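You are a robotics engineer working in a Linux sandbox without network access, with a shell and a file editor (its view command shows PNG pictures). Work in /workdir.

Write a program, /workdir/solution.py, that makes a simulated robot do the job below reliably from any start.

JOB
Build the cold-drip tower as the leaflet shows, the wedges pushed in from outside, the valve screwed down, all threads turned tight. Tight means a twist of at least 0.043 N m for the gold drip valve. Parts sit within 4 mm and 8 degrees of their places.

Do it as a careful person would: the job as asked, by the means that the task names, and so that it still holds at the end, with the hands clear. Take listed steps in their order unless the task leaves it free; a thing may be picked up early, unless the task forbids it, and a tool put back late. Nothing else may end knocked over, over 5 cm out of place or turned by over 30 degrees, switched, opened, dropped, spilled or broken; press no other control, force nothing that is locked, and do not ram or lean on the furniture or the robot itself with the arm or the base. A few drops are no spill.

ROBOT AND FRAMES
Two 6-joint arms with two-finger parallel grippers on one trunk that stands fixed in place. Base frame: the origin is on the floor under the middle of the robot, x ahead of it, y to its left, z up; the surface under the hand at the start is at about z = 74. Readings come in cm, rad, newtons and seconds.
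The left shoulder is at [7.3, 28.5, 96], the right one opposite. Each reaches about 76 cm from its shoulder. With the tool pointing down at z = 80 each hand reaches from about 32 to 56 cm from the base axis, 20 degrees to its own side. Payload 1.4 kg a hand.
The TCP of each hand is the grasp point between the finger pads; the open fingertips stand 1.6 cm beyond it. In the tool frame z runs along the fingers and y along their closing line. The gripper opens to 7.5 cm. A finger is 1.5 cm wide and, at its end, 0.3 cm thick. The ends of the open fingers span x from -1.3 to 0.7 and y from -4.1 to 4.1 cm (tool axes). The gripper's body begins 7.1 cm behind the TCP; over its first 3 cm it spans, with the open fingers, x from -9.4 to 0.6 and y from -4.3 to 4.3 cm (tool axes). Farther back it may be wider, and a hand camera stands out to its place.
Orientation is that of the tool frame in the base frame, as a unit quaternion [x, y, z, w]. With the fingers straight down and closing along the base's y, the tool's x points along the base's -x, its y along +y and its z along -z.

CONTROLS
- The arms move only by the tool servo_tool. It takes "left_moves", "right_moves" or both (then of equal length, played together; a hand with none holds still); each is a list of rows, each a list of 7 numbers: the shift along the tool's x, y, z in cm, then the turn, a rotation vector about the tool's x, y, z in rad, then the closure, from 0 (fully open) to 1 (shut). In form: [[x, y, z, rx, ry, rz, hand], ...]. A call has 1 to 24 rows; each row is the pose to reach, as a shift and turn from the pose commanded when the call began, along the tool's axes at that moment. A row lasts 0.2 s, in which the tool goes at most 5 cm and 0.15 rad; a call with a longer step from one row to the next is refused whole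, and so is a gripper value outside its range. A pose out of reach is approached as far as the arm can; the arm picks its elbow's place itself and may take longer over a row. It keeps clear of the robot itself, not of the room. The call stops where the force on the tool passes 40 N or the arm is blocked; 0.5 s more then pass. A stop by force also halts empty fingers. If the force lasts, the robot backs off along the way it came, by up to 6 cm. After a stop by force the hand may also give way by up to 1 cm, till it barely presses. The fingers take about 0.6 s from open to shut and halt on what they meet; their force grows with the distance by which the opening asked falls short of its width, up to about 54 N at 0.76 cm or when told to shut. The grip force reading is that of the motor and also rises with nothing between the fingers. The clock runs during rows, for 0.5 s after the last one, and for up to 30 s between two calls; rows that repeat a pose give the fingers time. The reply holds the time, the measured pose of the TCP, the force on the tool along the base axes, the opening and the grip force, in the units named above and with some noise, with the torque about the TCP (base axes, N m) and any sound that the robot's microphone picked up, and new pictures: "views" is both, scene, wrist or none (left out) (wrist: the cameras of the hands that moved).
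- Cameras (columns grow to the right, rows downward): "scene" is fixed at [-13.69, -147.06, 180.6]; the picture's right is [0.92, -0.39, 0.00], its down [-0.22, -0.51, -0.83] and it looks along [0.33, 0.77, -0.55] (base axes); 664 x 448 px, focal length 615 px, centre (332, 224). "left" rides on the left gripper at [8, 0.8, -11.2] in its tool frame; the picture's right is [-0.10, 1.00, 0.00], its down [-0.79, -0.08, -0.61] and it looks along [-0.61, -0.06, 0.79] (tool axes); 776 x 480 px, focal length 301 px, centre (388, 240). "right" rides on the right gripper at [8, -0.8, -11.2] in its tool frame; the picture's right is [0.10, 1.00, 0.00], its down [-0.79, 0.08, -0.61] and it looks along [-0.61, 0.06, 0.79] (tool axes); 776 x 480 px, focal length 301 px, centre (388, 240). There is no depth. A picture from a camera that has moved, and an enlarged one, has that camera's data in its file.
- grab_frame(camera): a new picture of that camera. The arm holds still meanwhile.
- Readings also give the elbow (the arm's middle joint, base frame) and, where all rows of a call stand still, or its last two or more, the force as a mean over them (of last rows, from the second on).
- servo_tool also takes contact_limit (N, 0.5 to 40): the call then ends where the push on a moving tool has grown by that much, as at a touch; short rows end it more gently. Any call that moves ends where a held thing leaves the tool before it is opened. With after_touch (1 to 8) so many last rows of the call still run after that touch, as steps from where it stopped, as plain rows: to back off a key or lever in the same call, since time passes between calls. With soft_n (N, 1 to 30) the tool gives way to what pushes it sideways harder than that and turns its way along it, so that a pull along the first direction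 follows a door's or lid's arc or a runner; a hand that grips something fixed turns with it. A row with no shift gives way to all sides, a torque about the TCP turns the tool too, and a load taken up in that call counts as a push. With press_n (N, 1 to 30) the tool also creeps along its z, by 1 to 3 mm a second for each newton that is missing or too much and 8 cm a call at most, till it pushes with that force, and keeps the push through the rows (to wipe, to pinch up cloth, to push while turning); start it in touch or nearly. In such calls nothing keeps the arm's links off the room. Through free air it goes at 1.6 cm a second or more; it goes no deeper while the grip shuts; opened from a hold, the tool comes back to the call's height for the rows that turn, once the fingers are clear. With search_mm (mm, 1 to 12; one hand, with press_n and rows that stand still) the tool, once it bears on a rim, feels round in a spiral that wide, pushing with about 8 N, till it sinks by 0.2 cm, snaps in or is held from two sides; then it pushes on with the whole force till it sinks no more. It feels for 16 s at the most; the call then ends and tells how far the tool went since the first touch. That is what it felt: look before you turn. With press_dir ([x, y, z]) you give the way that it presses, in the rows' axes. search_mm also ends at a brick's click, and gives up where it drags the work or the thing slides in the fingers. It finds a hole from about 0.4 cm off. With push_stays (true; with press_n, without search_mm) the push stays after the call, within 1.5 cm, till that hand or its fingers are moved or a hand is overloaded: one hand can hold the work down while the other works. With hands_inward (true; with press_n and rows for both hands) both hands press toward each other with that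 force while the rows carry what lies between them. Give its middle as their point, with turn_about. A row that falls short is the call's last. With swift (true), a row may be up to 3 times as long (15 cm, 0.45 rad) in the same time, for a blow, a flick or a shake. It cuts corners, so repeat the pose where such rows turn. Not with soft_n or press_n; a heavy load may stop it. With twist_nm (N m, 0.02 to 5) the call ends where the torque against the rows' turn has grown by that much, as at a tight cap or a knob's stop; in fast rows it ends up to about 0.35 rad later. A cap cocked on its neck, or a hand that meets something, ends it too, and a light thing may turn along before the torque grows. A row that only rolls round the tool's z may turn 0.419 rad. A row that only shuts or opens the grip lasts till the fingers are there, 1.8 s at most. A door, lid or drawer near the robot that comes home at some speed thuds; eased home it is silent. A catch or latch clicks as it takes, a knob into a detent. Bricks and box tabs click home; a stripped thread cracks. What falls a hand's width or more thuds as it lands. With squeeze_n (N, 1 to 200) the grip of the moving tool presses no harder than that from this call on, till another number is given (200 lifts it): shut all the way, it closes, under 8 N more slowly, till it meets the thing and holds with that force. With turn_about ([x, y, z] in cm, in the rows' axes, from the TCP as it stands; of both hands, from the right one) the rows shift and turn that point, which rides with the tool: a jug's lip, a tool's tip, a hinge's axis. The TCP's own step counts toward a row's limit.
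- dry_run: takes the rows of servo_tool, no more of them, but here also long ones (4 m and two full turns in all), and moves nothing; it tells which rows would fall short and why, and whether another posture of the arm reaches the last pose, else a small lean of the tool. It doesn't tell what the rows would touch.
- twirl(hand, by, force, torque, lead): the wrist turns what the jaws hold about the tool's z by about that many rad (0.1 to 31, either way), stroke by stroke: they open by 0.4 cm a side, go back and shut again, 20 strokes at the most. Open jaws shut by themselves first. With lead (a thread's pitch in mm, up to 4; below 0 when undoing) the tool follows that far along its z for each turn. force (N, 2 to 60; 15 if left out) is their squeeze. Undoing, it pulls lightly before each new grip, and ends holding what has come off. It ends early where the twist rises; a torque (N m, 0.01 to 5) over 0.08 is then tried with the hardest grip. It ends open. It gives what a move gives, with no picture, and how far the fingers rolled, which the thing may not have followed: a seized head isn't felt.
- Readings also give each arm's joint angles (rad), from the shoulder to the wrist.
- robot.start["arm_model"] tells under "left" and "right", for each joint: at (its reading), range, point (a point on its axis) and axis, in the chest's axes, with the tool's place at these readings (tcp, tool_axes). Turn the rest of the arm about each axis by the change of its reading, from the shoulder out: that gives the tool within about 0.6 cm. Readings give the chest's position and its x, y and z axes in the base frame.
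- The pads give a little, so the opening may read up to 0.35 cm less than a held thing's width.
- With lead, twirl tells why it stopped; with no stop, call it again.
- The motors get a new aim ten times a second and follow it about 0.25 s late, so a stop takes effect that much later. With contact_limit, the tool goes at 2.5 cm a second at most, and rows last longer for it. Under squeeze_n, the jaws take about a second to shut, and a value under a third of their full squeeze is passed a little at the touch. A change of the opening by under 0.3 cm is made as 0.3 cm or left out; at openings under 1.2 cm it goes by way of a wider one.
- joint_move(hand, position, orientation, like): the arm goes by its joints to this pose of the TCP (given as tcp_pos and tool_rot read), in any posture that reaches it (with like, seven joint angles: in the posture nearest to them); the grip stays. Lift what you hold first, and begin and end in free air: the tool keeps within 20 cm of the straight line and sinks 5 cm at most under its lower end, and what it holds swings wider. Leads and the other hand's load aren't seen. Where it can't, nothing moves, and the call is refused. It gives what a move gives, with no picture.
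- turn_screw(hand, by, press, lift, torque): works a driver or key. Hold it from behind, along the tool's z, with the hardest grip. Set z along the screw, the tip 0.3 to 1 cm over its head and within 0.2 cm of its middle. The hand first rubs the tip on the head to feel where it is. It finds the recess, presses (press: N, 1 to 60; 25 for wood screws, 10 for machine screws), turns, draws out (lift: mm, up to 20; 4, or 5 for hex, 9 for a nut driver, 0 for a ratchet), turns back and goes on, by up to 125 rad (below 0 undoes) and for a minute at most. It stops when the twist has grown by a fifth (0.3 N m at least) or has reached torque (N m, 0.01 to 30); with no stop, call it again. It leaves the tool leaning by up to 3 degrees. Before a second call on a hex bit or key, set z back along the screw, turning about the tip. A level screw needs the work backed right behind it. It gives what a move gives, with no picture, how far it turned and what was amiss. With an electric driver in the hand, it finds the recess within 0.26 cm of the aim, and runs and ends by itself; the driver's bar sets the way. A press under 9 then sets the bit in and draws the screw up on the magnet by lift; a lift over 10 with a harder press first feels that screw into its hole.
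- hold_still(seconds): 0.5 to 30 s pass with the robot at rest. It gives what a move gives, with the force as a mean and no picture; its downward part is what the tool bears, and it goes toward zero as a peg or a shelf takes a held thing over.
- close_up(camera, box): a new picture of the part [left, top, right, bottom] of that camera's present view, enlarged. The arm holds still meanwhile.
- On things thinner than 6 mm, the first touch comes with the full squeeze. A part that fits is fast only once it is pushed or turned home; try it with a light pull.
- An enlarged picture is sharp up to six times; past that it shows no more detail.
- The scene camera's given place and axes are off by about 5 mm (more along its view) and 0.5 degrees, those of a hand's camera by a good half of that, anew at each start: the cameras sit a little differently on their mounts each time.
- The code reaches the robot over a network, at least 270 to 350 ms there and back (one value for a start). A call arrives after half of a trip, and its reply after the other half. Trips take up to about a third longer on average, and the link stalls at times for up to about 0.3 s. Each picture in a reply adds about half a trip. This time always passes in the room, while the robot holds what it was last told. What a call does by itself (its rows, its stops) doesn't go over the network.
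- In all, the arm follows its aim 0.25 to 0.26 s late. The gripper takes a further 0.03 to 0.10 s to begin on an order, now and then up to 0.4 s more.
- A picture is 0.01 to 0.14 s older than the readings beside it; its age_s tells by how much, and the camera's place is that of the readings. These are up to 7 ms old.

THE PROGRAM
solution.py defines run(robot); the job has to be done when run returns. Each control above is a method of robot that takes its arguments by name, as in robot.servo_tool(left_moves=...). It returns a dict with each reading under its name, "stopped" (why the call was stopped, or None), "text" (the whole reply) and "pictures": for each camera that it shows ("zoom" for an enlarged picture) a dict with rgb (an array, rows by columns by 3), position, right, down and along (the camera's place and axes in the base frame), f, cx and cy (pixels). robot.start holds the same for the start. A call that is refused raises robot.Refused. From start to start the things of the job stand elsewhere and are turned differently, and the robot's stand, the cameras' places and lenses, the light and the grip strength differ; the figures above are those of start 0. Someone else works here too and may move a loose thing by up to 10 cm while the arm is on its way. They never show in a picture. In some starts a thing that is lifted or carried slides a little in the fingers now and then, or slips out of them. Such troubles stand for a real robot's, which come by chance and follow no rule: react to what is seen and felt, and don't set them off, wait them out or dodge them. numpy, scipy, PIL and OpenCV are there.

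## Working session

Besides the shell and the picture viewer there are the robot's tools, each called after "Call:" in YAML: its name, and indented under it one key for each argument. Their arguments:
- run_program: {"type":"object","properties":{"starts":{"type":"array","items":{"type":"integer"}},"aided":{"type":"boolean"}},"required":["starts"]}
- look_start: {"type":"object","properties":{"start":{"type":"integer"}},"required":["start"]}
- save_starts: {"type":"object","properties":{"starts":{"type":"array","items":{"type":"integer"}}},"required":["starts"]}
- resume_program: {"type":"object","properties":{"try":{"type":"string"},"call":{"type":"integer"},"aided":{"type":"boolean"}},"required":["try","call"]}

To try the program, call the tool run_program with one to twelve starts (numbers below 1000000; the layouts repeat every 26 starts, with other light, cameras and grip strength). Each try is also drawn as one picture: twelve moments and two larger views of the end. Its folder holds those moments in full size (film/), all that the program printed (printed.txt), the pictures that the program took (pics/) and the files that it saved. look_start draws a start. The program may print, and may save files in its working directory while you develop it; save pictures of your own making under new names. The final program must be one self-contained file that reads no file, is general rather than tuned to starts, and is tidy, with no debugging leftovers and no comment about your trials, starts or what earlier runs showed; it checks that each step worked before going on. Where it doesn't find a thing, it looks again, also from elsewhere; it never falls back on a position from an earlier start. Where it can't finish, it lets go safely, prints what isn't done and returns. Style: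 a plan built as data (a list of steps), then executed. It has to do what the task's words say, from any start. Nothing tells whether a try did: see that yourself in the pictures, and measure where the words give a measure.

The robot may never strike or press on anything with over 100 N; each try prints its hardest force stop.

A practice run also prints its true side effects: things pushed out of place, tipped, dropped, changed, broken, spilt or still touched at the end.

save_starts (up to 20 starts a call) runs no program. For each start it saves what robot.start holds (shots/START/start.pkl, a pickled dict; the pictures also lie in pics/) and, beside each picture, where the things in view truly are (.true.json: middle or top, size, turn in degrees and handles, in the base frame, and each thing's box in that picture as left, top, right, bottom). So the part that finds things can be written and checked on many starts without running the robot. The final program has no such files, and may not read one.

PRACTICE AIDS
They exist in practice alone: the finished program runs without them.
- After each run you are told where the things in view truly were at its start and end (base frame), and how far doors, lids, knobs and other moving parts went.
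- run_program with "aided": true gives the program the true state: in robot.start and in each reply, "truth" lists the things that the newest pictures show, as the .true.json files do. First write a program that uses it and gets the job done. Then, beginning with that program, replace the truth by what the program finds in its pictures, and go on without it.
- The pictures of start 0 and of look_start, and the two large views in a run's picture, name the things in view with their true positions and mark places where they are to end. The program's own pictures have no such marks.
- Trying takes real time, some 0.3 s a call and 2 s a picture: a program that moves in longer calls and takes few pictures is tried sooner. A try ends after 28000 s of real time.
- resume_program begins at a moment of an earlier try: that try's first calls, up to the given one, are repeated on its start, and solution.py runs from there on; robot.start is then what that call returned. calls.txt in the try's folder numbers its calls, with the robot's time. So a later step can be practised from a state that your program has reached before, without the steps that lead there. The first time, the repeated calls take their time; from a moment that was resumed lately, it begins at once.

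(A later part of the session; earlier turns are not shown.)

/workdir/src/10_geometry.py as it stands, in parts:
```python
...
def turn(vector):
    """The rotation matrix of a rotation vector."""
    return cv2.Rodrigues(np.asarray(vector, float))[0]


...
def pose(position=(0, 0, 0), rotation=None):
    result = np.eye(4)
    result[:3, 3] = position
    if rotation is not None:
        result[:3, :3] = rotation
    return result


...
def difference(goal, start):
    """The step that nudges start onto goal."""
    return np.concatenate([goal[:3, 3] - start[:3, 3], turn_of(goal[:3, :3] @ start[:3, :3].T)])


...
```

View /workdir/tmp/r.png

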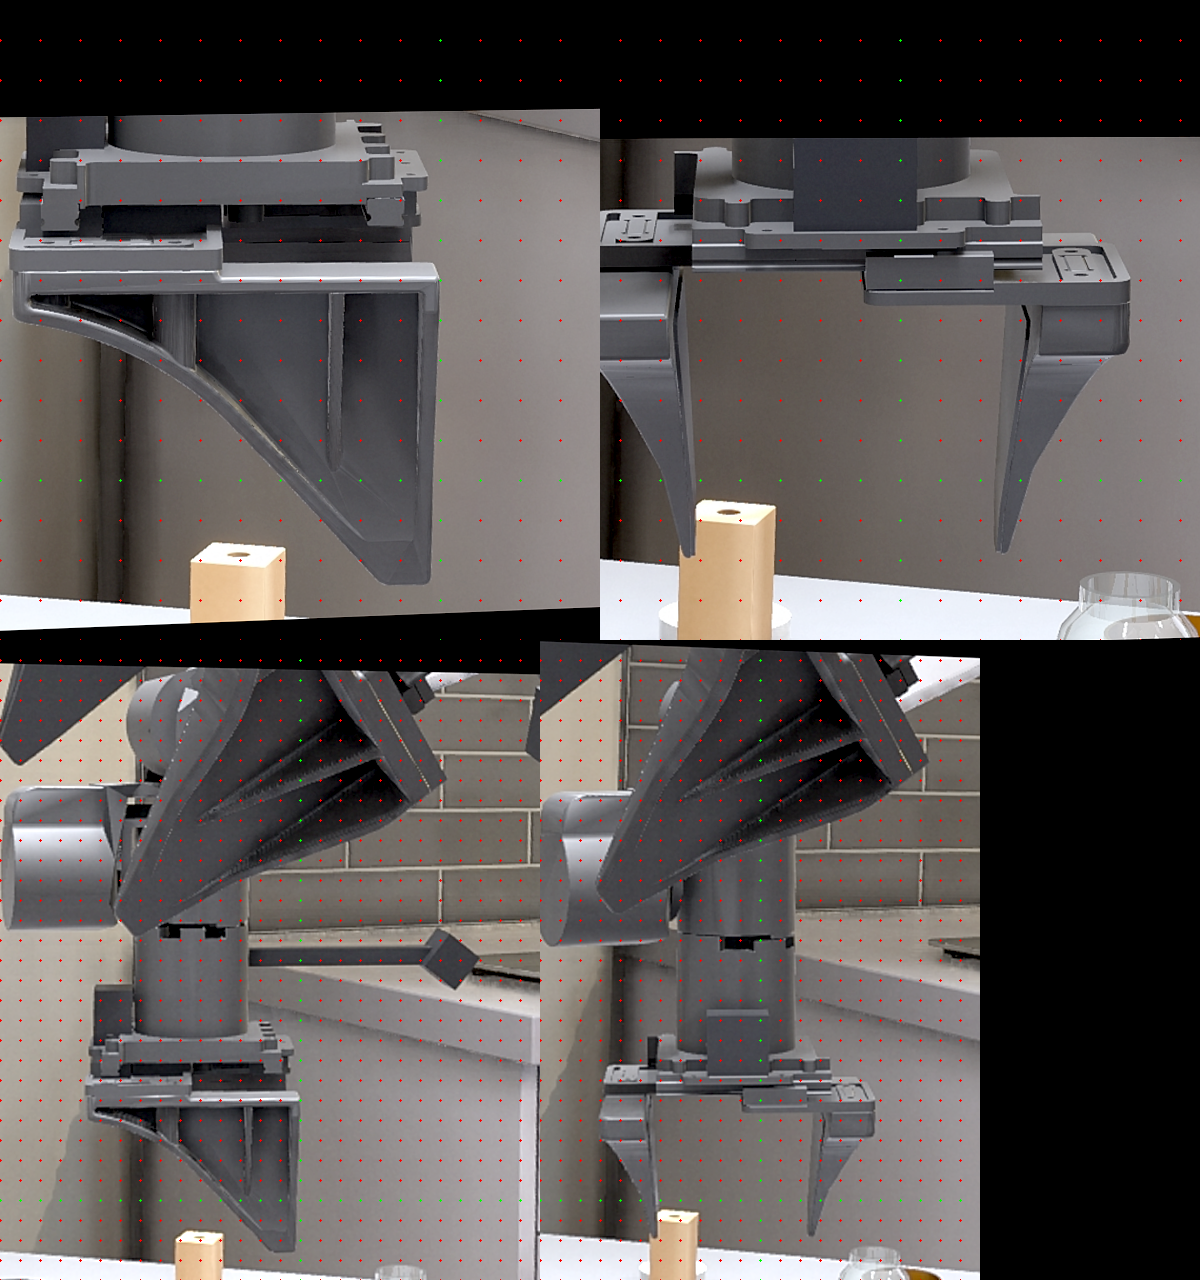

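```bash
cd /workdir
cat > tmp/k1.py <<'E'
exec(open('/workdir/dev.py').read())
from scipy.optimize import least_squares
IDX=[0,1,3,4,5,6]
def fk(q,c,s):
    q=q.copy()
    if s>0: q[0]*=-1;q[4]=np.pi-q[4];q[5]*=-1
    T=pose((6,30*s,96),turn(Z*q[0]))@pose((c[0],0,0),turn(Y*q[1]))@pose((0,0,c[1]),turn(Y*(q[2]-np.pi/2)))@pose((c[2],0,c[3]),turn(Y*(q[3]-np.pi/2)))@pose((0,c[7]*s,-c[4]),turn(-X*(q[4]-np.pi/2)))@pose((c[9],0,0),turn(-Z*q[5]))@pose((-c[5],c[8]*s,-c[6]),np.diag([-1.,1,-1]))
    return T
D=[]
for st in (8,12,7,34):
    out,am,T=pickle.load(open(f'runs/009_start{st}/log.pkl','rb'))
    for o in out:
        h=o['h'];r=o['r'];q=np.array(r[h+'_joint angles'])[IDX]
        D.append((st,h,o['tag'],q,o['qc'],pose(r[h+'_tcp_pos'],Rotation.from_quat(r[h+'_tool_rot']).as_matrix()),r[h+'_force']))
def res(c): return np.array([difference(fk(d[3],c,1 if d[1]=='left' else -1),d[5])*[1,1,1,30,30,30] for d in D[::3]])
s=least_squares(lambda c:res(c).ravel(),[2,26.4,24.5,6,7.4,4.4,16.6,0,0,0]);print(s.x,res(s.x).std(0),res(s.x).mean(0))
for st in (8,34,12,7):
  for h in('right','left'):
    d=[x for x in D if x[0]==st and x[1]==h and x[2]=='wide'];Q=np.array([x[3] for x in d]);C=np.array([x[4] for x in d]);dq=np.diff(C,axis=0);lag=(C-Q)[1:]*1000
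    print(st,h[0],' | '.join('%4.1f±%.1f %5.1f±%.1f'%(lag[dq[:,j]>.06,j].mean(),lag[dq[:,j]>.06,j].std(),lag[dq[:,j]<-.06,j].mean(),lag[dq[:,j]<-.06,j].std()) for j in range(6)))
d=[x for x in D if x[0]==8 and x[1]=='right' and x[2]=='wide'];Q=np.array([x[3] for x in d]);C=np.array([x[4] for x in d]);dq=np.diff(C,axis=0);lag=(C-Q)[1:]*1000
for i in range(14):print(Q[i+1].round(2),dq[i].round(2),lag[i].round(0))
E
python3 tmp/k1.py
```

```text
[ 2.017 26.397 24.488  5.994  7.38   4.406 16.646  0.004 -0.004 -0.003] [0.024 0.024 0.025 0.032 0.036 0.034] [ 0.001  0.004  0.     0.008 -0.001 -0.001]
8 r -0.4±2.4  -3.9±4.2 | 17.9±3.8 -17.4±6.1 | 17.4±3.0 -21.7±3.6 | 12.8±3.6 -15.4±3.1 | 10.5±5.0 -12.5±3.8 | 11.0±3.0 -13.1±2.9
8 l  4.9±4.1  -3.7±1.9 | 13.8±4.5 -17.6±4.6 | 16.6±4.1 -19.8±2.8 | 14.3±3.4 -20.1±5.2 | 15.3±3.0 -11.6±2.7 | 15.1±2.4 -13.5±2.8
34 r  0.4±4.6  -3.5±5.1 | 17.4±6.5 -18.7±7.4 | 17.7±6.0 -22.3±9.2 | 11.7±4.4 -14.8±9.1 | 10.9±4.5 -11.2±3.0 | 11.1±5.7 -11.4±3.9
34 l  6.2±4.8  -6.0±3.6 | 14.7±8.3 -17.3±5.6 | 19.7±4.6 -22.8±8.6 | 17.9±8.1 -21.9±3.7 | 14.0±3.4 -11.7±4.2 | 14.6±2.4 -14.2±4.7
12 r  3.2±4.4  -5.5±4.9 | 19.8±4.7 -16.6±5.6 | 13.8±4.4 -21.5±7.7 | 14.4±4.3 -13.9±3.5 | 10.3±3.1 -12.0±3.8 |  9.4±2.6 -12.6±4.3
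12 l  3.5±3.7  -6.0±3.8 | 16.5±4.6 -19.4±6.8 | 18.3±3.7 -18.6±6.9 | 15.3±4.8 -22.6±4.5 | 14.5±2.8 -13.8±3.5 | 10.8±3.0 -14.2±3.6
7 r  1.0±3.5  -8.2±4.8 | 16.9±6.1 -17.7±7.6 | 19.0±3.5 -20.4±6.5 | 16.2±3.3 -22.0±3.3 | 10.3±3.5 -12.8±3.1 | 14.6±2.4 -18.6±3.8
7 l  7.4±4.4  -5.7±4.3 | 17.7±7.8 -15.8±6.5 | 16.0±3.3 -22.7±8.8 | 17.5±5.0 -19.6±3.5 | 12.3±3.5  -9.7±2.9 | 16.3±3.9 -13.5±4.1
[-0.19  0.17  1.66  1.21  1.58  0.  ] [-0.85 -0.32  0.27 -0.16 -0.02  0.23] [  0. -17.  12.  -8. -12.  13.]
[0.78 0.54 1.25 1.24 1.6  0.37] [ 0.96  0.41 -0.45  0.04  0.04  0.37] [ -2.  21. -22.   7.  12.  11.]
[ 0.1  -0.32  2.22  0.74  1.45  0.28] [-0.68 -0.89  1.01 -0.52 -0.17 -0.11] [ -5. -15.  21. -17. -12. -11.]
[-0.38  0.54  1.32  1.32  1.57 -0.14] [-0.47  0.89 -0.94  0.6   0.14 -0.42] [  0.  18. -24.  15.   9. -12.]
[ 0.32 -0.01  1.79  1.06  1.56 -0.02] [ 0.7  -0.58  0.51 -0.29 -0.01  0.13] [ -1. -12.  17. -16.  10.  10.]
[-0.11 -0.39  2.23  0.87  1.4  -0.62] [-0.44 -0.37  0.43 -0.19 -0.19 -0.63] [-11.  -5.  13. -17. -19. -22.]
[-0.09  0.01  1.91  0.65  1.86  0.4 ] [ 0.03  0.42 -0.36 -0.22  0.5   1.06] [  7.  14. -25. -15.  16.  13.]
[ 0.74  0.47  1.36  1.38  1.59 -0.17] [ 0.83  0.46 -0.53  0.76 -0.29 -0.59] [ -1.  16. -15.   5.  -8.  -9.]
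[ 0.68  0.73  0.87  1.44  1.56 -0.61] [-0.07  0.27 -0.51  0.06 -0.04 -0.44] [ -2.  28. -29.  16. -14. -12.]
[0.62 0.08 1.71 1.33 1.57 0.12] [-0.06 -0.69  0.89 -0.14  0.03  0.75] [-10. -15.  22. -16.   9.  10.]
[0.4  0.28 1.71 1.23 1.56 0.22] [-0.21  0.23 -0.01 -0.1  -0.03  0.1 ] [ -2.  12.  14. -11. -15.  11.]
[-0.32  0.19  1.88  0.62  1.49 -0.24] [-0.72 -0.13  0.18 -0.61 -0.07 -0.49] [  1. -26.  19. -14. -13. -13.]
[ 0.68  0.42  1.29  1.26  1.55 -0.06] [ 1.    0.27 -0.63  0.66  0.08  0.21] [  0.  16. -16.  11.  10.  13.]
[0.8  0.34 1.75 1.11 1.56 0.24] [ 0.12 -0.11  0.49 -0.16 -0.    0.3 ] [  1. -27.  15. -11.   2.  12.]
```

```bash
cd /workdir && ls -R src exp tmp | head -80 && cat src/10_geometry.py
```

```text
exp:
e1.py
e2.py
e3.py
e4.py
e5.py
kin0.py

src:
10_geometry.py
20_shapes.py
30_vision.py

tmp:
c1.py
c2.py
c3.py
c4.py
cal12.pkl
cal34.pkl
cal7.pkl
cal8.pkl
deck.py
f1.py
g1.py
g2.py
k1.py
lay.png
lay.py
m.py
obs_scene.pkl
r.png
rect.py
rect2.py
sc19.png
v.png
z0.png
z1.png
"""Builds the cold-drip tower of the leaflet with two soft arms.

Every part has an edge model that is fitted to the pictures of the hand cameras.  The fits calibrate
the arms, find the parts and steer each part into its seat.  Lengths are in cm and angles in rad.
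"""
import itertools
from collections import namedtuple

import cv2
import numpy as np
from scipy.spatial.transform import Rotation

cv2.setNumThreads(1)

TABLE = 74.0
X, Y, Z = np.eye(3)
DEG = np.pi / 180


# ---------------------------------------------------------------- geometry

def unit(v):
    return v / (np.linalg.norm(v, axis=-1, keepdims=True) + 1e-12)


def skew(v):
    return np.array([[0, -v[2], v[1]], [v[2], 0, -v[0]], [-v[1], v[0], 0.0]])


def cross(a, b):
    return a[..., [1, 2, 0]] * b[..., [2, 0, 1]] - a[..., [2, 0, 1]] * b[..., [1, 2, 0]]


def turn(vector):
    """The rotation matrix of a rotation vector."""
    return cv2.Rodrigues(np.asarray(vector, float))[0]


def turn_of(matrix):
    """The rotation vector of a rotation matrix."""
    axis = np.array([matrix[2, 1] - matrix[1, 2], matrix[0, 2] - matrix[2, 0], matrix[1, 0] - matrix[0, 1]]) / 2
    sine, cosine = np.linalg.norm(axis), (matrix[0, 0] + matrix[1, 1] + matrix[2, 2] - 1) / 2
    if cosine < -0.99:
        return Rotation.from_matrix(matrix).as_rotvec()
    return axis * (np.arctan2(sine, cosine) / sine) if sine > 1e-12 else axis


def pose(position=(0, 0, 0), rotation=None):
    result = np.eye(4)
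    result[:3, 3] = position
    if rotation is not None:
        result[:3, :3] = rotation
    return result


def flat_pose(x, y, yaw=0.0, z=TABLE):
    return pose((x, y, z), turn(Z * yaw))


def inverse(p):
    return pose(-p[:3, :3].T @ p[:3, 3], p[:3, :3].T)


def carry(p, points):
    return np.asarray(points, float) @ p[:3, :3].T + p[:3, 3]


def shifted(p, shift):
    return pose(p[:3, 3] + shift, p[:3, :3])


def nudged(p, step):
    """The pose shifted by step[:3] and turned about its origin by step[3:], in the outer axes."""
    return pose(p[:3, 3] + step[:3], turn(step[3:]) @ p[:3, :3])


def difference(goal, start):
    """The step that nudges start onto goal."""
    return np.concatenate([goal[:3, 3] - start[:3, 3], turn_of(goal[:3, :3] @ start[:3, :3].T)])


def about(point, vector):
    """The motion that turns by a rotation vector about a point."""
    rotation = turn(vector)
    return pose(point - rotation @ point, rotation)


def yaw_of(p):
    return np.arctan2(p[1, 0], p[0, 0])


def lean_of(p):
    return np.arccos(np.clip(p[2, 2], -1, 1))


def wrap(angle, period=2 * np.pi):
    return (angle + period / 2) % period - period / 2


def swing(a, b):
    """The smallest rotation vector that takes direction a to direction b."""
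    axis = cross(a, b)
    return unit(axis) * np.arctan2(np.linalg.norm(axis), a @ b)


def tool_axes(heading, tilt):
    """Fingers that close level and point down, then tilted toward the heading."""
    return turn(Z * heading) @ turn(-Y * tilt) @ np.diag([-1.0, 1.0, -1.0])
```

```bash
cd /workdir && cat src/20_shapes.py && cat src/30_vision.py && cat dev.py
```

```text
# ---------------------------------------------------------------- models of the things

class Shape:
    """A solid of boxes and one profile turned about z, with the edges that a camera can see on it."""
    SPACING = 0.08

    def __init__(self, boxes=(), profile=(), lines=(), rings=(), clear=False):
        self.boxes = np.array(boxes, float).reshape(-1, 3, 2)
        self.profile = np.array(profile, float).reshape(-1, 2)
        self.clear = clear
        self.round = not len(self.boxes)
        points, tangents = [], []
        for a, b in np.array(lines, float).reshape(-1, 2, 3):
            count = max(2, int(np.linalg.norm(b - a) / self.SPACING) - 1)
            points.append(a + np.outer(np.arange(1, count + 1) / (count + 1), b - a))
            tangents.append(np.tile(unit(b - a), (count, 1)))
        for radius, height in rings:
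            a = np.linspace(0, 2 * np.pi, int(2 * np.pi * radius / self.SPACING), endpoint=False)
            points.append(np.column_stack([radius * np.cos(a), radius * np.sin(a), 0 * a + height]))
            tangents.append(np.column_stack([-np.sin(a), np.cos(a), 0 * a]))
        self.points, self.tangents = np.vstack(points), np.vstack(tangents)
        self.labels = np.concatenate([np.full(len(p), i) for i, p in enumerate(points)])
        self.walls = np.hstack([self.profile, np.roll(self.profile, -1, axis=0)])
        self.walls = self.walls[self.walls[:, 0] + self.walls[:, 2] > 0]
        low, high = self.points.min(0), self.points.max(0)
        if self.round:
            high = np.array([*[self.profile[:, 0].max()] * 2, self.profile[:, 1].max()])
            low = np.array([-high[0], -high[0], self.profile[:, 1].min()])
        self.low, self.high = low, high
        self.middle, self.radius = (low + high) / 2, np.linalg.norm(high - low) / 2
        self.corners = np.array(list(itertools.product(*zip(low, high))))

    def outline(self, eye):
        """Points and tangents of the lines along which the outer turned walls end, seen from the eye."""
        points, tangents = [np.zeros((0, 3))], [np.zeros((0, 3))]
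        reach, bearing = np.hypot(eye[0], eye[1]) + 1e-9, np.arctan2(eye[1], eye[0])
        for r0, z0, r1, z1 in self.walls if self.round else ():
            count = int(np.hypot(r1 - r0, z1 - z0) / self.SPACING) - 1
            if z1 <= z0 or count < 3:
                continue
            cosine = (r0 + (r1 - r0) * (eye[2] - z0) / (z1 - z0)) / reach
            for side in (-1, 1) if abs(cosine) < 0.9 else ():
                a = bearing + side * np.arccos(cosine)
                start, end = (np.array([r * np.cos(a), r * np.sin(a), z]) for r, z in ((r0, z0), (r1, z1)))
                points.append(start + np.outer(np.arange(1, count + 1) / (count + 1), end - start))
                tangents.append(np.tile(unit(end - start), (count, 1)))
        return np.vstack(points), np.vstack(tangents)

    def hides(self, points, eye):
        """Which of the points (in the shape's frame) the solid hides from the eye."""
        hidden = np.zeros(len(points), bool)
        if self.clear:
            return hidden
        ray = unit(eye - points) + 1e-9
        length = np.linalg.norm(eye - points, axis=1)[:, None]
        if len(self.boxes):
            ends = (self.boxes[None] - points[:, None, :, None]) / ray[:, None, :, None]
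            near = np.minimum(ends[..., 0], ends[..., 1]).max(2)
            far = np.maximum(ends[..., 0], ends[..., 1]).min(2)
            hidden |= (np.minimum(far, length) - np.maximum(near, 0) > 0.06).any(1)
        if len(self.walls):
            r0, z0, r1, z1 = self.walls.T
            (px, py, pz), (dx, dy, dz) = points.T[:, :, None], ray.T[:, :, None]
            level = z0 == z1
            t = (z0[level] - pz) / dz
            radius = np.hypot(px + t * dx, py + t * dy)
            hidden |= ((t > 0.06) & (t < length) & ((radius - r0[level]) * (radius - r1[level]) < 0)).any(1)
            r0, z0, r1, z1 = self.walls[~level].T
            slope = (r1 - r0) / (z1 - z0)
            radius = r0 + slope * (pz - z0)
            a = dx ** 2 + dy ** 2 - (slope * dz) ** 2 + 1e-12
            b = px * dx + py * dy - radius * slope * dz
            root = b ** 2 - a * (px ** 2 + py ** 2 - radius ** 2)
            for sign in (-1, 1):
                t = (sign * np.sqrt(np.abs(root)) - b) / a
                z = pz + t * dz
                hidden |= ((root > 1e-3) & (t > 0.06) & (t < length) & ((z - z0) * (z - z1) < 0)).any(1)
        return hidden


def loop(points):
    return list(zip(points, points[1:] + points[:1]))


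def frame_lines(x0, x1, y, z):
    return loop([(x0, -y, z), (x1, -y, z), (x1, y, z), (x0, y, z)])


def post_lines(x0, x1, y, z0, z1):
    return [((x, side, z0), (x, side, z1)) for x in (x0, x1) for side in (-y, y)]


def box_lines(x0, x1, y, z0, z1):
    return frame_lines(x0, x1, y, z0) + frame_lines(x0, x1, y, z1) + post_lines(x0, x1, y, z0, z1)


def box(x0, x1, y, z0, z1):
    return (x0, x1), (-y, y), (z0, z1)


SLOT_AT = 7.2
SLOT_HALF = 0.675


def board(x, y, height, slot, slot_floor, hole, hole_floor):
    """A board with two slots and a round hole; floors at zero let them go right through."""
    inner, outer = SLOT_AT - SLOT_HALF, SLOT_AT + SLOT_HALF
    boxes = [((-x, x), (max(slot, hole), y), (0, height)), ((-x, x), (-y, -max(slot, hole)), (0, height))]
    lines = box_lines(-x, x, y, 0, height)
    for side in (-1, 1):
        boxes += [box(*sorted((side * hole, side * inner)), y, 0, height), box(*sorted((side * outer, side * x)), y, 0, height)]
        boxes += [((side * SLOT_AT - 1, side * SLOT_AT + 1), sorted((s * slot, s * y)), (0, height)) for s in (-1, 1)]
        lines += frame_lines(side * inner, side * outer, slot, height) + frame_lines(side * inner, side * outer, slot, slot_floor)
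    if hole_floor:
        boxes += [box(-x, x, y, 0, slot_floor), box(-hole, hole, y, 0, hole_floor)]
    wall = min(hole * 1.42, y)
    profile = [(hole, hole_floor), (wall, hole_floor), (wall, height), (hole, height)]
    return Shape(boxes, profile, lines, [(hole, height), (hole, hole_floor)])


def upright():
    t, chamfer = 0.6, 0.2
    stages = [(1.5, 0.0, 1.6), (2.5, 1.6, LOWER_SHOULDER), (1.8, LOWER_SHOULDER, UPPER_SHOULDER), (1.1, UPPER_SHOULDER, 23.8)]
    lines = post_lines(-t, t, 1.5, chamfer, 1.6) + frame_lines(-t + chamfer, t - chamfer, 1.5 - chamfer, 0)
    lines += post_lines(-t, t, 2.5, 1.6, LOWER_SHOULDER) + frame_lines(-t, t, 2.5, 1.6)
    lines += post_lines(-t, t, 1.8, LOWER_SHOULDER, UPPER_SHOULDER - chamfer) + post_lines(-t, t, 1.1, UPPER_SHOULDER, 23.8 - chamfer)
    lines += frame_lines(-t + chamfer, t - chamfer, 1.1 - chamfer, 23.8)
    for side in (-1, 1):
        lines += [((-t, side * 2.5, LOWER_SHOULDER), (t, side * 2.5, LOWER_SHOULDER))]
        lines += [((x, side * 1.8, LOWER_SHOULDER), (x, side * 2.5, LOWER_SHOULDER)) for x in (-t, t)]
        lines += [((chamfer - t, side * (1.8 - chamfer), UPPER_SHOULDER), (t - chamfer, side * (1.8 - chamfer), UPPER_SHOULDER))]
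        lines += loop([(side * t, y, z) for y, z in ((-0.44, 21.88), (0.44, 21.88), (0.44, 22.76), (-0.44, 22.76))])
    boxes = [box(-t, t, y, z0, z1 - chamfer * (z1 > 20)) for y, z0, z1 in stages]
    boxes[0] = box(-t, t, 1.5, chamfer, 1.6)
    return Shape(boxes + [box(chamfer - t, t - chamfer, 1.1 - chamfer, 0, 23.8)], lines=lines)


def wedge():
    head, pin, half, high, tip = 1.8, 2.6, 0.38, 0.72, 0.22
    plan = [(0, -half), (pin - 0.6, -half), (pin, -tip), (pin, tip), (pin - 0.6, half), (0, half)]
    lines = box_lines(0.03 - head, -0.03, 0.77, 0.03, 1.77)
    for z in (0, high):
        lines += loop([(x, y, z) for x, y in plan])[:-1]
    lines += [((pin, y, 0), (pin, y, high)) for y in (-tip, tip)]
    return Shape([box(0.03 - head, -0.03, 0.77, 0.03, 1.77), box(0, pin - 0.6, half, 0, high), box(0, pin, tip, 0, high)], lines=lines)


def turned(profile, marked, clear=False):
    """A turned part; marked lists the corners of its profile that show as rings."""
    return Shape(profile=profile, rings=[profile[i] for i in marked], clear=clear)


def glass(height):
    return [(0, 0), (1.8, 0), (2.03, 2.6), (2.65, 2.6), (2.8, 2.8), (2.8, height), (2.55, height), (2.55, 2.95), (1.78, 2.9),
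            (1.62, 0.4), (0, 0.4)]


LOWER_SHOULDER, UPPER_SHOULDER = 11.2, 20.7
SHAPES = {
    'base': board(10.5, 5.5, 2.0, 1.575, 0.4, 3.02, 1.4),
    'upright': upright(),
    'short shelf': board(9.0, 2.9, 1.2, 1.875, 0, 2.18, 0),
    'long shelf': board(10.5, 2.9, 1.2, 1.175, 0, 2.18, 0),
    'wedge': wedge(),
    'dish': turned([(0, 0), (2.9, 0), (2.9, 1.45), (2.72, 1.45), (2.72, 0.25), (0, 0.25)], (1, 2, 3, 4)),
    'carafe': turned([(0, 0), (2.35, 0), (2.5, 0.2), (2.5, 4.0), (2.3, 4.7), (1.7, 5.4), (1.7, 6.2), (1.5, 6.2), (1.5, 5.4),
                      (2.3, 4.0), (2.3, 0.4), (0, 0.4)], (1, 5, 6, 7, 10), clear=True),
    'collar': turned([(1.0, 0), (1.3, 0), (1.35, 0.8), (2.4, 0.9), (2.4, 1.9), (2.3, 1.9), (1.0, 1.1)], (0, 1, 3, 4, 6)),
    'brewing glass': turned(glass(5.3), (1, 3, 5, 6, 8, 9), clear=True),
    'basket': turned([(0, 0), (1.6, 0), (1.6, 2.8), (2.2, 2.8), (2.45, 3.1), (2.45, 3.8), (2.8, 3.8), (2.8, 4.7), (2.68, 4.7),
                      (2.68, 4.0), (2.3, 4.0), (2.3, 3.3), (1.48, 2.9), (1.48, 0.15), (0, 0.15)], (1, 3, 6, 8, 9, 10, 11, 12, 13)),
    'spreader': turned([(0, 0), (2.45, 0), (2.45, 0.3), (0.6, 0.3), (0.6, 0.8), (0.78, 0.9), (0.78, 1.8), (0.6, 2.0), (0, 2.0)], (1, 2)),
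    'blue glass': turned(glass(7.5), (1, 3, 5, 6), clear=True),
    'lid': turned([(0.48, 0), (2.4, 0), (2.45, 0.7), (2.8, 0.7), (2.8, 1.7), (0.48, 1.7)], (1, 3, 4, 5)),
    'valve': turned([(0, 0), (0.12, 0), (0.3, 0.7), (0.3, 6.9), (0.9, 6.9), (0.9, 7.4), (1.3, 7.5), (1.3, 8.8), (1.2, 8.9), (0, 8.9)],
                    (4, 6, 8)),
    'rack': Shape([box(-7.5, 7.5, 4.0, 0, 2.0)], lines=box_lines(-7.5, 7.5, 4.0, 0, 2.0)),
    'stand': Shape([box(-2.8, 2.8, 2.8, 0, 1.0), box(-1.25, 1.25, 1.25, 1.0, 8.2)], rings=[(0.42, 8.2)],
                   lines=box_lines(-2.8, 2.8, 2.8, 0, 1.0) + box_lines(-1.25, 1.25, 1.25, 1.0, 8.2)),
}


# ---------------------------------------------------------------- fitting a model to a picture

Fit = namedtuple('Fit', 'pose information support count')
Fit.__doc__ = "A fitted pose, how well the picture fixes it, and the share of its count edge points that were found."


def doubt(shift, angle, rise=None, yaw=None):
    """The information matrix of a pose known to within these deviations."""
    rise, yaw = shift if rise is None else rise, angle if yaw is None else yaw
    return np.diag(1 / np.array([shift, shift, rise, angle, angle, yaw]) ** 2)


class View:
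    """A picture, the pose of its camera, and the solids that may stand in the line of sight."""

    def __init__(self, picture, camera):
        self.rgb, self.camera = picture['rgb'], camera
        self.focal, self.centre = picture['f'], np.array([picture['cx'], picture['cy']]) - 0.5
        self.size = np.array(self.rgb.shape[1::-1])
        self.mask = np.zeros(self.rgb.shape[:2], np.uint8)
        self.solids = []
        self.levels = {}

    def level(self, scale):
        """The picture with evened-out noise, reduced by a power of two."""
        if scale not in self.levels:
            if scale == 1:
                self.levels[1] = cv2.GaussianBlur(16 * np.sqrt(self.rgb + np.float32(8)), (0, 0), 0.7)
            else:
                self.levels[scale] = cv2.pyrDown(self.level(scale // 2))
        return self.levels[scale]

    def project(self, points):
        """Pixels and depths of points."""
        local = (points - self.camera[:3, 3]) @ self.camera[:3, :3]
        depth = np.maximum(local[..., 2], 1e-3)
        return self.centre + self.focal * local[..., :2] / depth[..., None], depth

    def on_level(self, pixels, height):
        """Where the rays of these pixels meet a level plane."""
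        flat = (np.asarray(pixels, float) - self.centre) / self.focal
        rays = np.concatenate([flat, np.ones_like(flat[..., :1])], -1) @ self.camera[:3, :3].T
        return self.camera[:3, 3] + rays * (height - self.camera[2, 3]) / np.minimum(rays[..., 2:], -1e-3)

    def shows(self, pixels, margin=4):
        inside = ((pixels >= margin) & (pixels < self.size - margin)).all(-1)
        index = np.clip(pixels, 0, self.size - 1).astype(int)
        return inside & (self.mask[index[..., 1], index[..., 0]] == 0)

    def edges(self, shape, where, gap=4.0, most=320):
        """Visible edge points of a shape with their tangents, in its frame, about gap pixels apart."""
        eye = carry(inverse(where), self.camera[:3, 3])
        points, tangents = map(np.vstack, zip((shape.points, shape.tangents), shape.outline(eye)))
        shown = np.flatnonzero(self.shows(self.project(carry(where, points))[0]))
        apart = shape.SPACING * self.focal / np.linalg.norm(eye - shape.middle)
        shown = shown[::max(1, int(gap / apart), len(shown) // (2 * most))]
        points, tangents = points[shown], tangents[shown]
        keep = ~shape.hides(points, eye) & (np.abs((unit(points - eye) * tangents).sum(1)) < 0.96)
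        outer = carry(where, points)
        rays = unit(outer - self.camera[:3, 3])
        for other, there in self.solids:
            offset = carry(there, other.middle) - self.camera[:3, 3]
            near = keep & (offset @ offset - (rays @ offset) ** 2 < other.radius ** 2)
            if near.any():
                back = inverse(there)
                keep[near] = ~other.hides(carry(back, outer[near]), carry(back, self.camera[:3, 3]))
        return points[keep], tangents[keep]

    def normals(self, where, points, tangents):
        """Pixels of edge points, the edges' normals in the picture, and how a nudge moves them along these."""
        outer = carry(where, points)
        pixels, depth = self.project(outer)
        along = unit(self.project(outer + 0.01 * tangents @ where[:3, :3].T)[0] - pixels)
        normal = along[:, ::-1] * (-1, 1)
        flat = (pixels - self.centre) / self.focal
        pull = np.column_stack([normal, -(normal * flat).sum(1)]) @ self.camera[:3, :3].T * (self.focal / depth)[:, None]
        return pixels, normal, np.hstack([pull, cross(outer - where[:3, 3], pull)])

    def steps(self, pixels, normal, reach, scale):
        """How sharply the colour changes across each edge, pixel by pixel within reach of it."""
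        across = np.arange(-reach - 2, reach + 3)[None, :, None] * normal[:, None] + pixels[:, None] / scale
        along = (normal[:, ::-1] * (-1.5, 1.5))[:, None]
        places = np.vstack([across - along, across, across + along]).astype(np.float32)
        colours = cv2.remap(self.level(scale), places, None, cv2.INTER_LINEAR, borderMode=cv2.BORDER_REPLICATE)
        colours = colours.reshape(3, len(pixels), -1, 3).mean(0)
        return np.sqrt(((colours[:, 2:] - colours[:, :-2]) ** 2).mean(2)) / 2


def nearest_edges(steps, spread):
    """For each row of steps, the offset and the strength of the likeliest edge."""
    middle, before, after = steps[:, 1:-1], steps[:, :-2], steps[:, 2:]
    offsets = np.arange(middle.shape[1]) - middle.shape[1] // 2
    peaks = (middle >= before) & (middle > after)
    merit = peaks * np.maximum(middle - 0.5, 0) / (middle + 4) * np.exp(-0.5 * (offsets / spread) ** 2)
    rows, best = np.arange(len(steps)), merit.argmax(1)
    a, b, c = before[rows, best], middle[rows, best], after[rows, best]
    return offsets[best] + np.clip(0.5 * (a - c) / np.minimum(a - 2 * b + c, -1e-6), -0.5, 0.5), b * (merit[rows, best] > 0)


def fit_pose(view, shape, start, prior, slack=0.3, centre=None):
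    """Fits a shape to a view from a start that is within slack of the truth.

    prior is the information about the pose, which holds around centre (the start if left out)."""
    where, centre = start, start if centre is None else centre
    pixels_per_cm = view.focal / np.linalg.norm(carry(start, shape.middle) - view.camera[:3, 3])
    spread = max(slack * pixels_per_cm, 2.0)
    for spread in np.geomspace(spread, 1.3, 3 + int(2 * np.log2(spread / 1.3))):
        scale = 2 ** int(np.clip(np.log2(spread / 2.5), 0, 3))
        points, tangents = view.edges(shape, where, gap=max(4.0, 2.0 * scale))
        if len(points) < 10:
            return Fit(start, np.zeros((6, 6)), 0.0, 0)
        pixels, normal, slope = view.normals(where, points, tangents)
        offset, strength = nearest_edges(view.steps(pixels, normal, int(2 * spread / scale) + 1, scale), spread / scale)
        offset, step = offset * scale, np.zeros(6)
        trust = np.minimum(strength / 3, 1) * min(1.0, 25 / len(points)) / (0.35 * spread) ** 2
        away = difference(centre, where)
        for width in (1.5, 0.8, 0.5, 0.5):
            weight = trust / (1 + ((offset - slope @ step) / (width * spread)) ** 2) ** 2
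            information = slope.T @ (slope * weight[:, None])
            step = np.linalg.solve(information + prior, slope.T @ (weight * offset) + prior @ away)
        where = nudged(where, step)
    found = (np.abs(offset - slope @ step) < max(1.0, 0.035 * pixels_per_cm)) & (strength > 1.0)
    return Fit(where, information, found.mean(), len(points))


def edge_maps(view, scale, blur):
    """For eight directions of an edge's normal, how strong such an edge is at or near each pixel."""
    key = ('edges', scale, blur)
    if key not in view.levels:
        image = view.level(scale)
        gx, gy = cv2.Sobel(image, cv2.CV_32F, 1, 0) / 8, cv2.Sobel(image, cv2.CV_32F, 0, 1) / 8
        xx, xy, yy = (cv2.GaussianBlur(cv2.transform(p, np.full((1, 3), 1 / 3)), (0, 0), 0.7) for p in (gx * gx, gx * gy, gy * gy))
        maps = []
        for a in np.arange(8) * np.pi / 8:
            contrast = np.sqrt(np.maximum((xx - yy) * np.float32(np.cos(2 * a)) + xy * np.float32(2 * np.sin(2 * a)) - 0.7 * (xx + yy), 0) / 0.3)
            maps.append(cv2.GaussianBlur(contrast / (contrast + 2), (0, 0), blur))
        view.levels[key] = (np.array(maps) * 255).astype(np.uint8)
    return view.levels[key]


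def match(view, shape, where, shifts, scale, blur=0.8):
    """How well the shape's edges meet the picture's, for each shift of its pose."""
    points, tangents = view.edges(shape, where, gap=3.0 * scale, most=90)
    if len(points) < 10:
        return np.zeros(len(shifts))
    normal = view.normals(where, points, tangents)[1]
    bins = np.round(np.arctan2(normal[:, 1], normal[:, 0]) * 8 / np.pi).astype(int) % 8
    maps = edge_maps(view, scale, blur)
    index = view.project(carry(where, points)[None] + shifts[:, None])[0] / scale + 0.5
    columns, rows = (np.clip(index[..., i], 0, maps.shape[2 - i] - 1).astype(int) for i in (0, 1))
    return maps[bins, rows, columns].mean(1) / 255


def search(view, shape, start, prior, reach, yaws=(0.0,), tries=2):
    """Looks for a shape within reach of a start pose, across the line of sight, and fits it."""
    ray = carry(start, shape.middle) - view.camera[:3, 3]
    pixel = np.linalg.norm(ray) / view.focal
    scale = 2 ** int(np.clip(np.log2(reach / pixel / 7), 0, np.clip(np.log2(shape.radius / pixel / 12), 0, 3)))
    sideways = unit(cross(ray, Z) + 1e-3 * X)
    onward = cross(Z, sideways) / max(abs(unit(ray)[2]), 0.4) if abs(unit(ray)[2]) > 0.3 else unit(cross(sideways, ray))
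    grid = np.arange(-int(reach / pixel / scale), int(reach / pixel / scale) + 1, max(1, int(reach / pixel / scale / 14))) * pixel * scale
    shifts = (grid[:, None, None] * sideways + grid[None, :, None] * onward).reshape(-1, 3)
    starts = [about(carry(start, shape.middle), Z * yaw) @ start for yaw in yaws]
    scores = np.array([match(view, shape, s, shifts, scale) for s in starts])
    fits = []
    for _ in range(tries):
        i, j = np.unravel_index(scores.argmax(), scores.shape)
        fits.append(fit_pose(view, shape, shifted(starts[i], shifts[j]), prior, 2.0 * pixel * scale))
        scores[max(i - 1, 0):i + 2, np.linalg.norm(shifts - shifts[j], axis=1) < 3 * pixel * scale] = 0
    return max(fits, key=lambda f: f.support)
import glob,pickle,sys,json,time,os
os.environ.setdefault('OPENBLAS_NUM_THREADS','1')
for _f in sorted(glob.glob('/workdir/src/*.py')): exec(compile(open(_f).read(),_f,'exec'))
from PIL import Image
np.set_printoptions(precision=3,suppress=True,linewidth=170)
NAMES={'walnut tower base':'base','walnut upright':'upright','bamboo wedge':'wedge','short walnut shelf':'short shelf','long walnut shelf':'long shelf','gold drip dish':'dish','small glass carafe':'carafe','white carafe collar':'collar','short brewing glass':'brewing glass','steel tea basket':'basket','white drip spreader':'spreader','tall blue water glass':'blue glass','round walnut lid':'lid','gold drip valve':'valve'}
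def true_pose(t):
    k=NAMES.get(t['name'])
    if k is None: return None,None
    S=SHAPES[k];R=turn(Z*t['yaw']*DEG)
    if k=='wedge':R=R@turn(Z*np.pi)
    if k=='valve':R=R@turn(Y*t['tilt']*DEG)
    return k,pose(np.array(t['centre'])-R@S.middle,R)
def cam_of(p):
    return pose(p['position'],Rotation.from_matrix(np.array([p['right'],p['down'],p['along']]).T).as_matrix())
def draw(view,items,crop=True,size=None,gain=True,im=None):
    im=view.rgb.astype(float)
    if gain: im=(np.clip(im/np.percentile(im,99.5),0,1)**.7*255)
    im=im.astype(np.uint8);box=[0,0,*view.size];PP=[]
    for S,T in items:
        P,_=view.edges(S,T,gap=4);PP.append(view.project(carry(T,P))[0])
    if crop and PP and len(np.vstack(PP)):
        A=np.vstack(PP);c=(A.min(0)+A.max(0))/2;h=(A.max(0)-A.min(0)).max()*.6;box=[c[0]-h,c[1]-h,c[0]+h,c[1]+h]
    s=(size or 440)/(box[2]-box[0]) if crop else (size or view.size[0])/view.size[0]
    M=np.array([[s,0,-box[0]*s],[0,s,-box[1]*s]]);out=cv2.warpAffine(im,M,(round((box[2]-box[0])*s),round((box[3]-box[1])*s)),flags=cv2.INTER_CUBIC)
    for i,P in enumerate(PP):
        for u in P: cv2.circle(out,tuple(((u-box[:2])*s*16).astype(int).tolist()),12,[(255,0,0),(0,255,0),(255,255,0),(0,255,255),(255,0,255)][i%5],-1,cv2.LINE_AA,4)
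    return out
def sheet(ims,cols,name='tmp/v.png'):
    h=max(i.shape[0] for i in ims);w=max(i.shape[1] for i in ims);W=np.zeros((h*((len(ims)+cols-1)//cols),w*cols,3),np.uint8)
    for n,i in enumerate(ims): W[h*(n//cols):h*(n//cols)+i.shape[0],w*(n%cols):w*(n%cols)+i.shape[1]]=i
    Image.fromarray(W).save(name)
```

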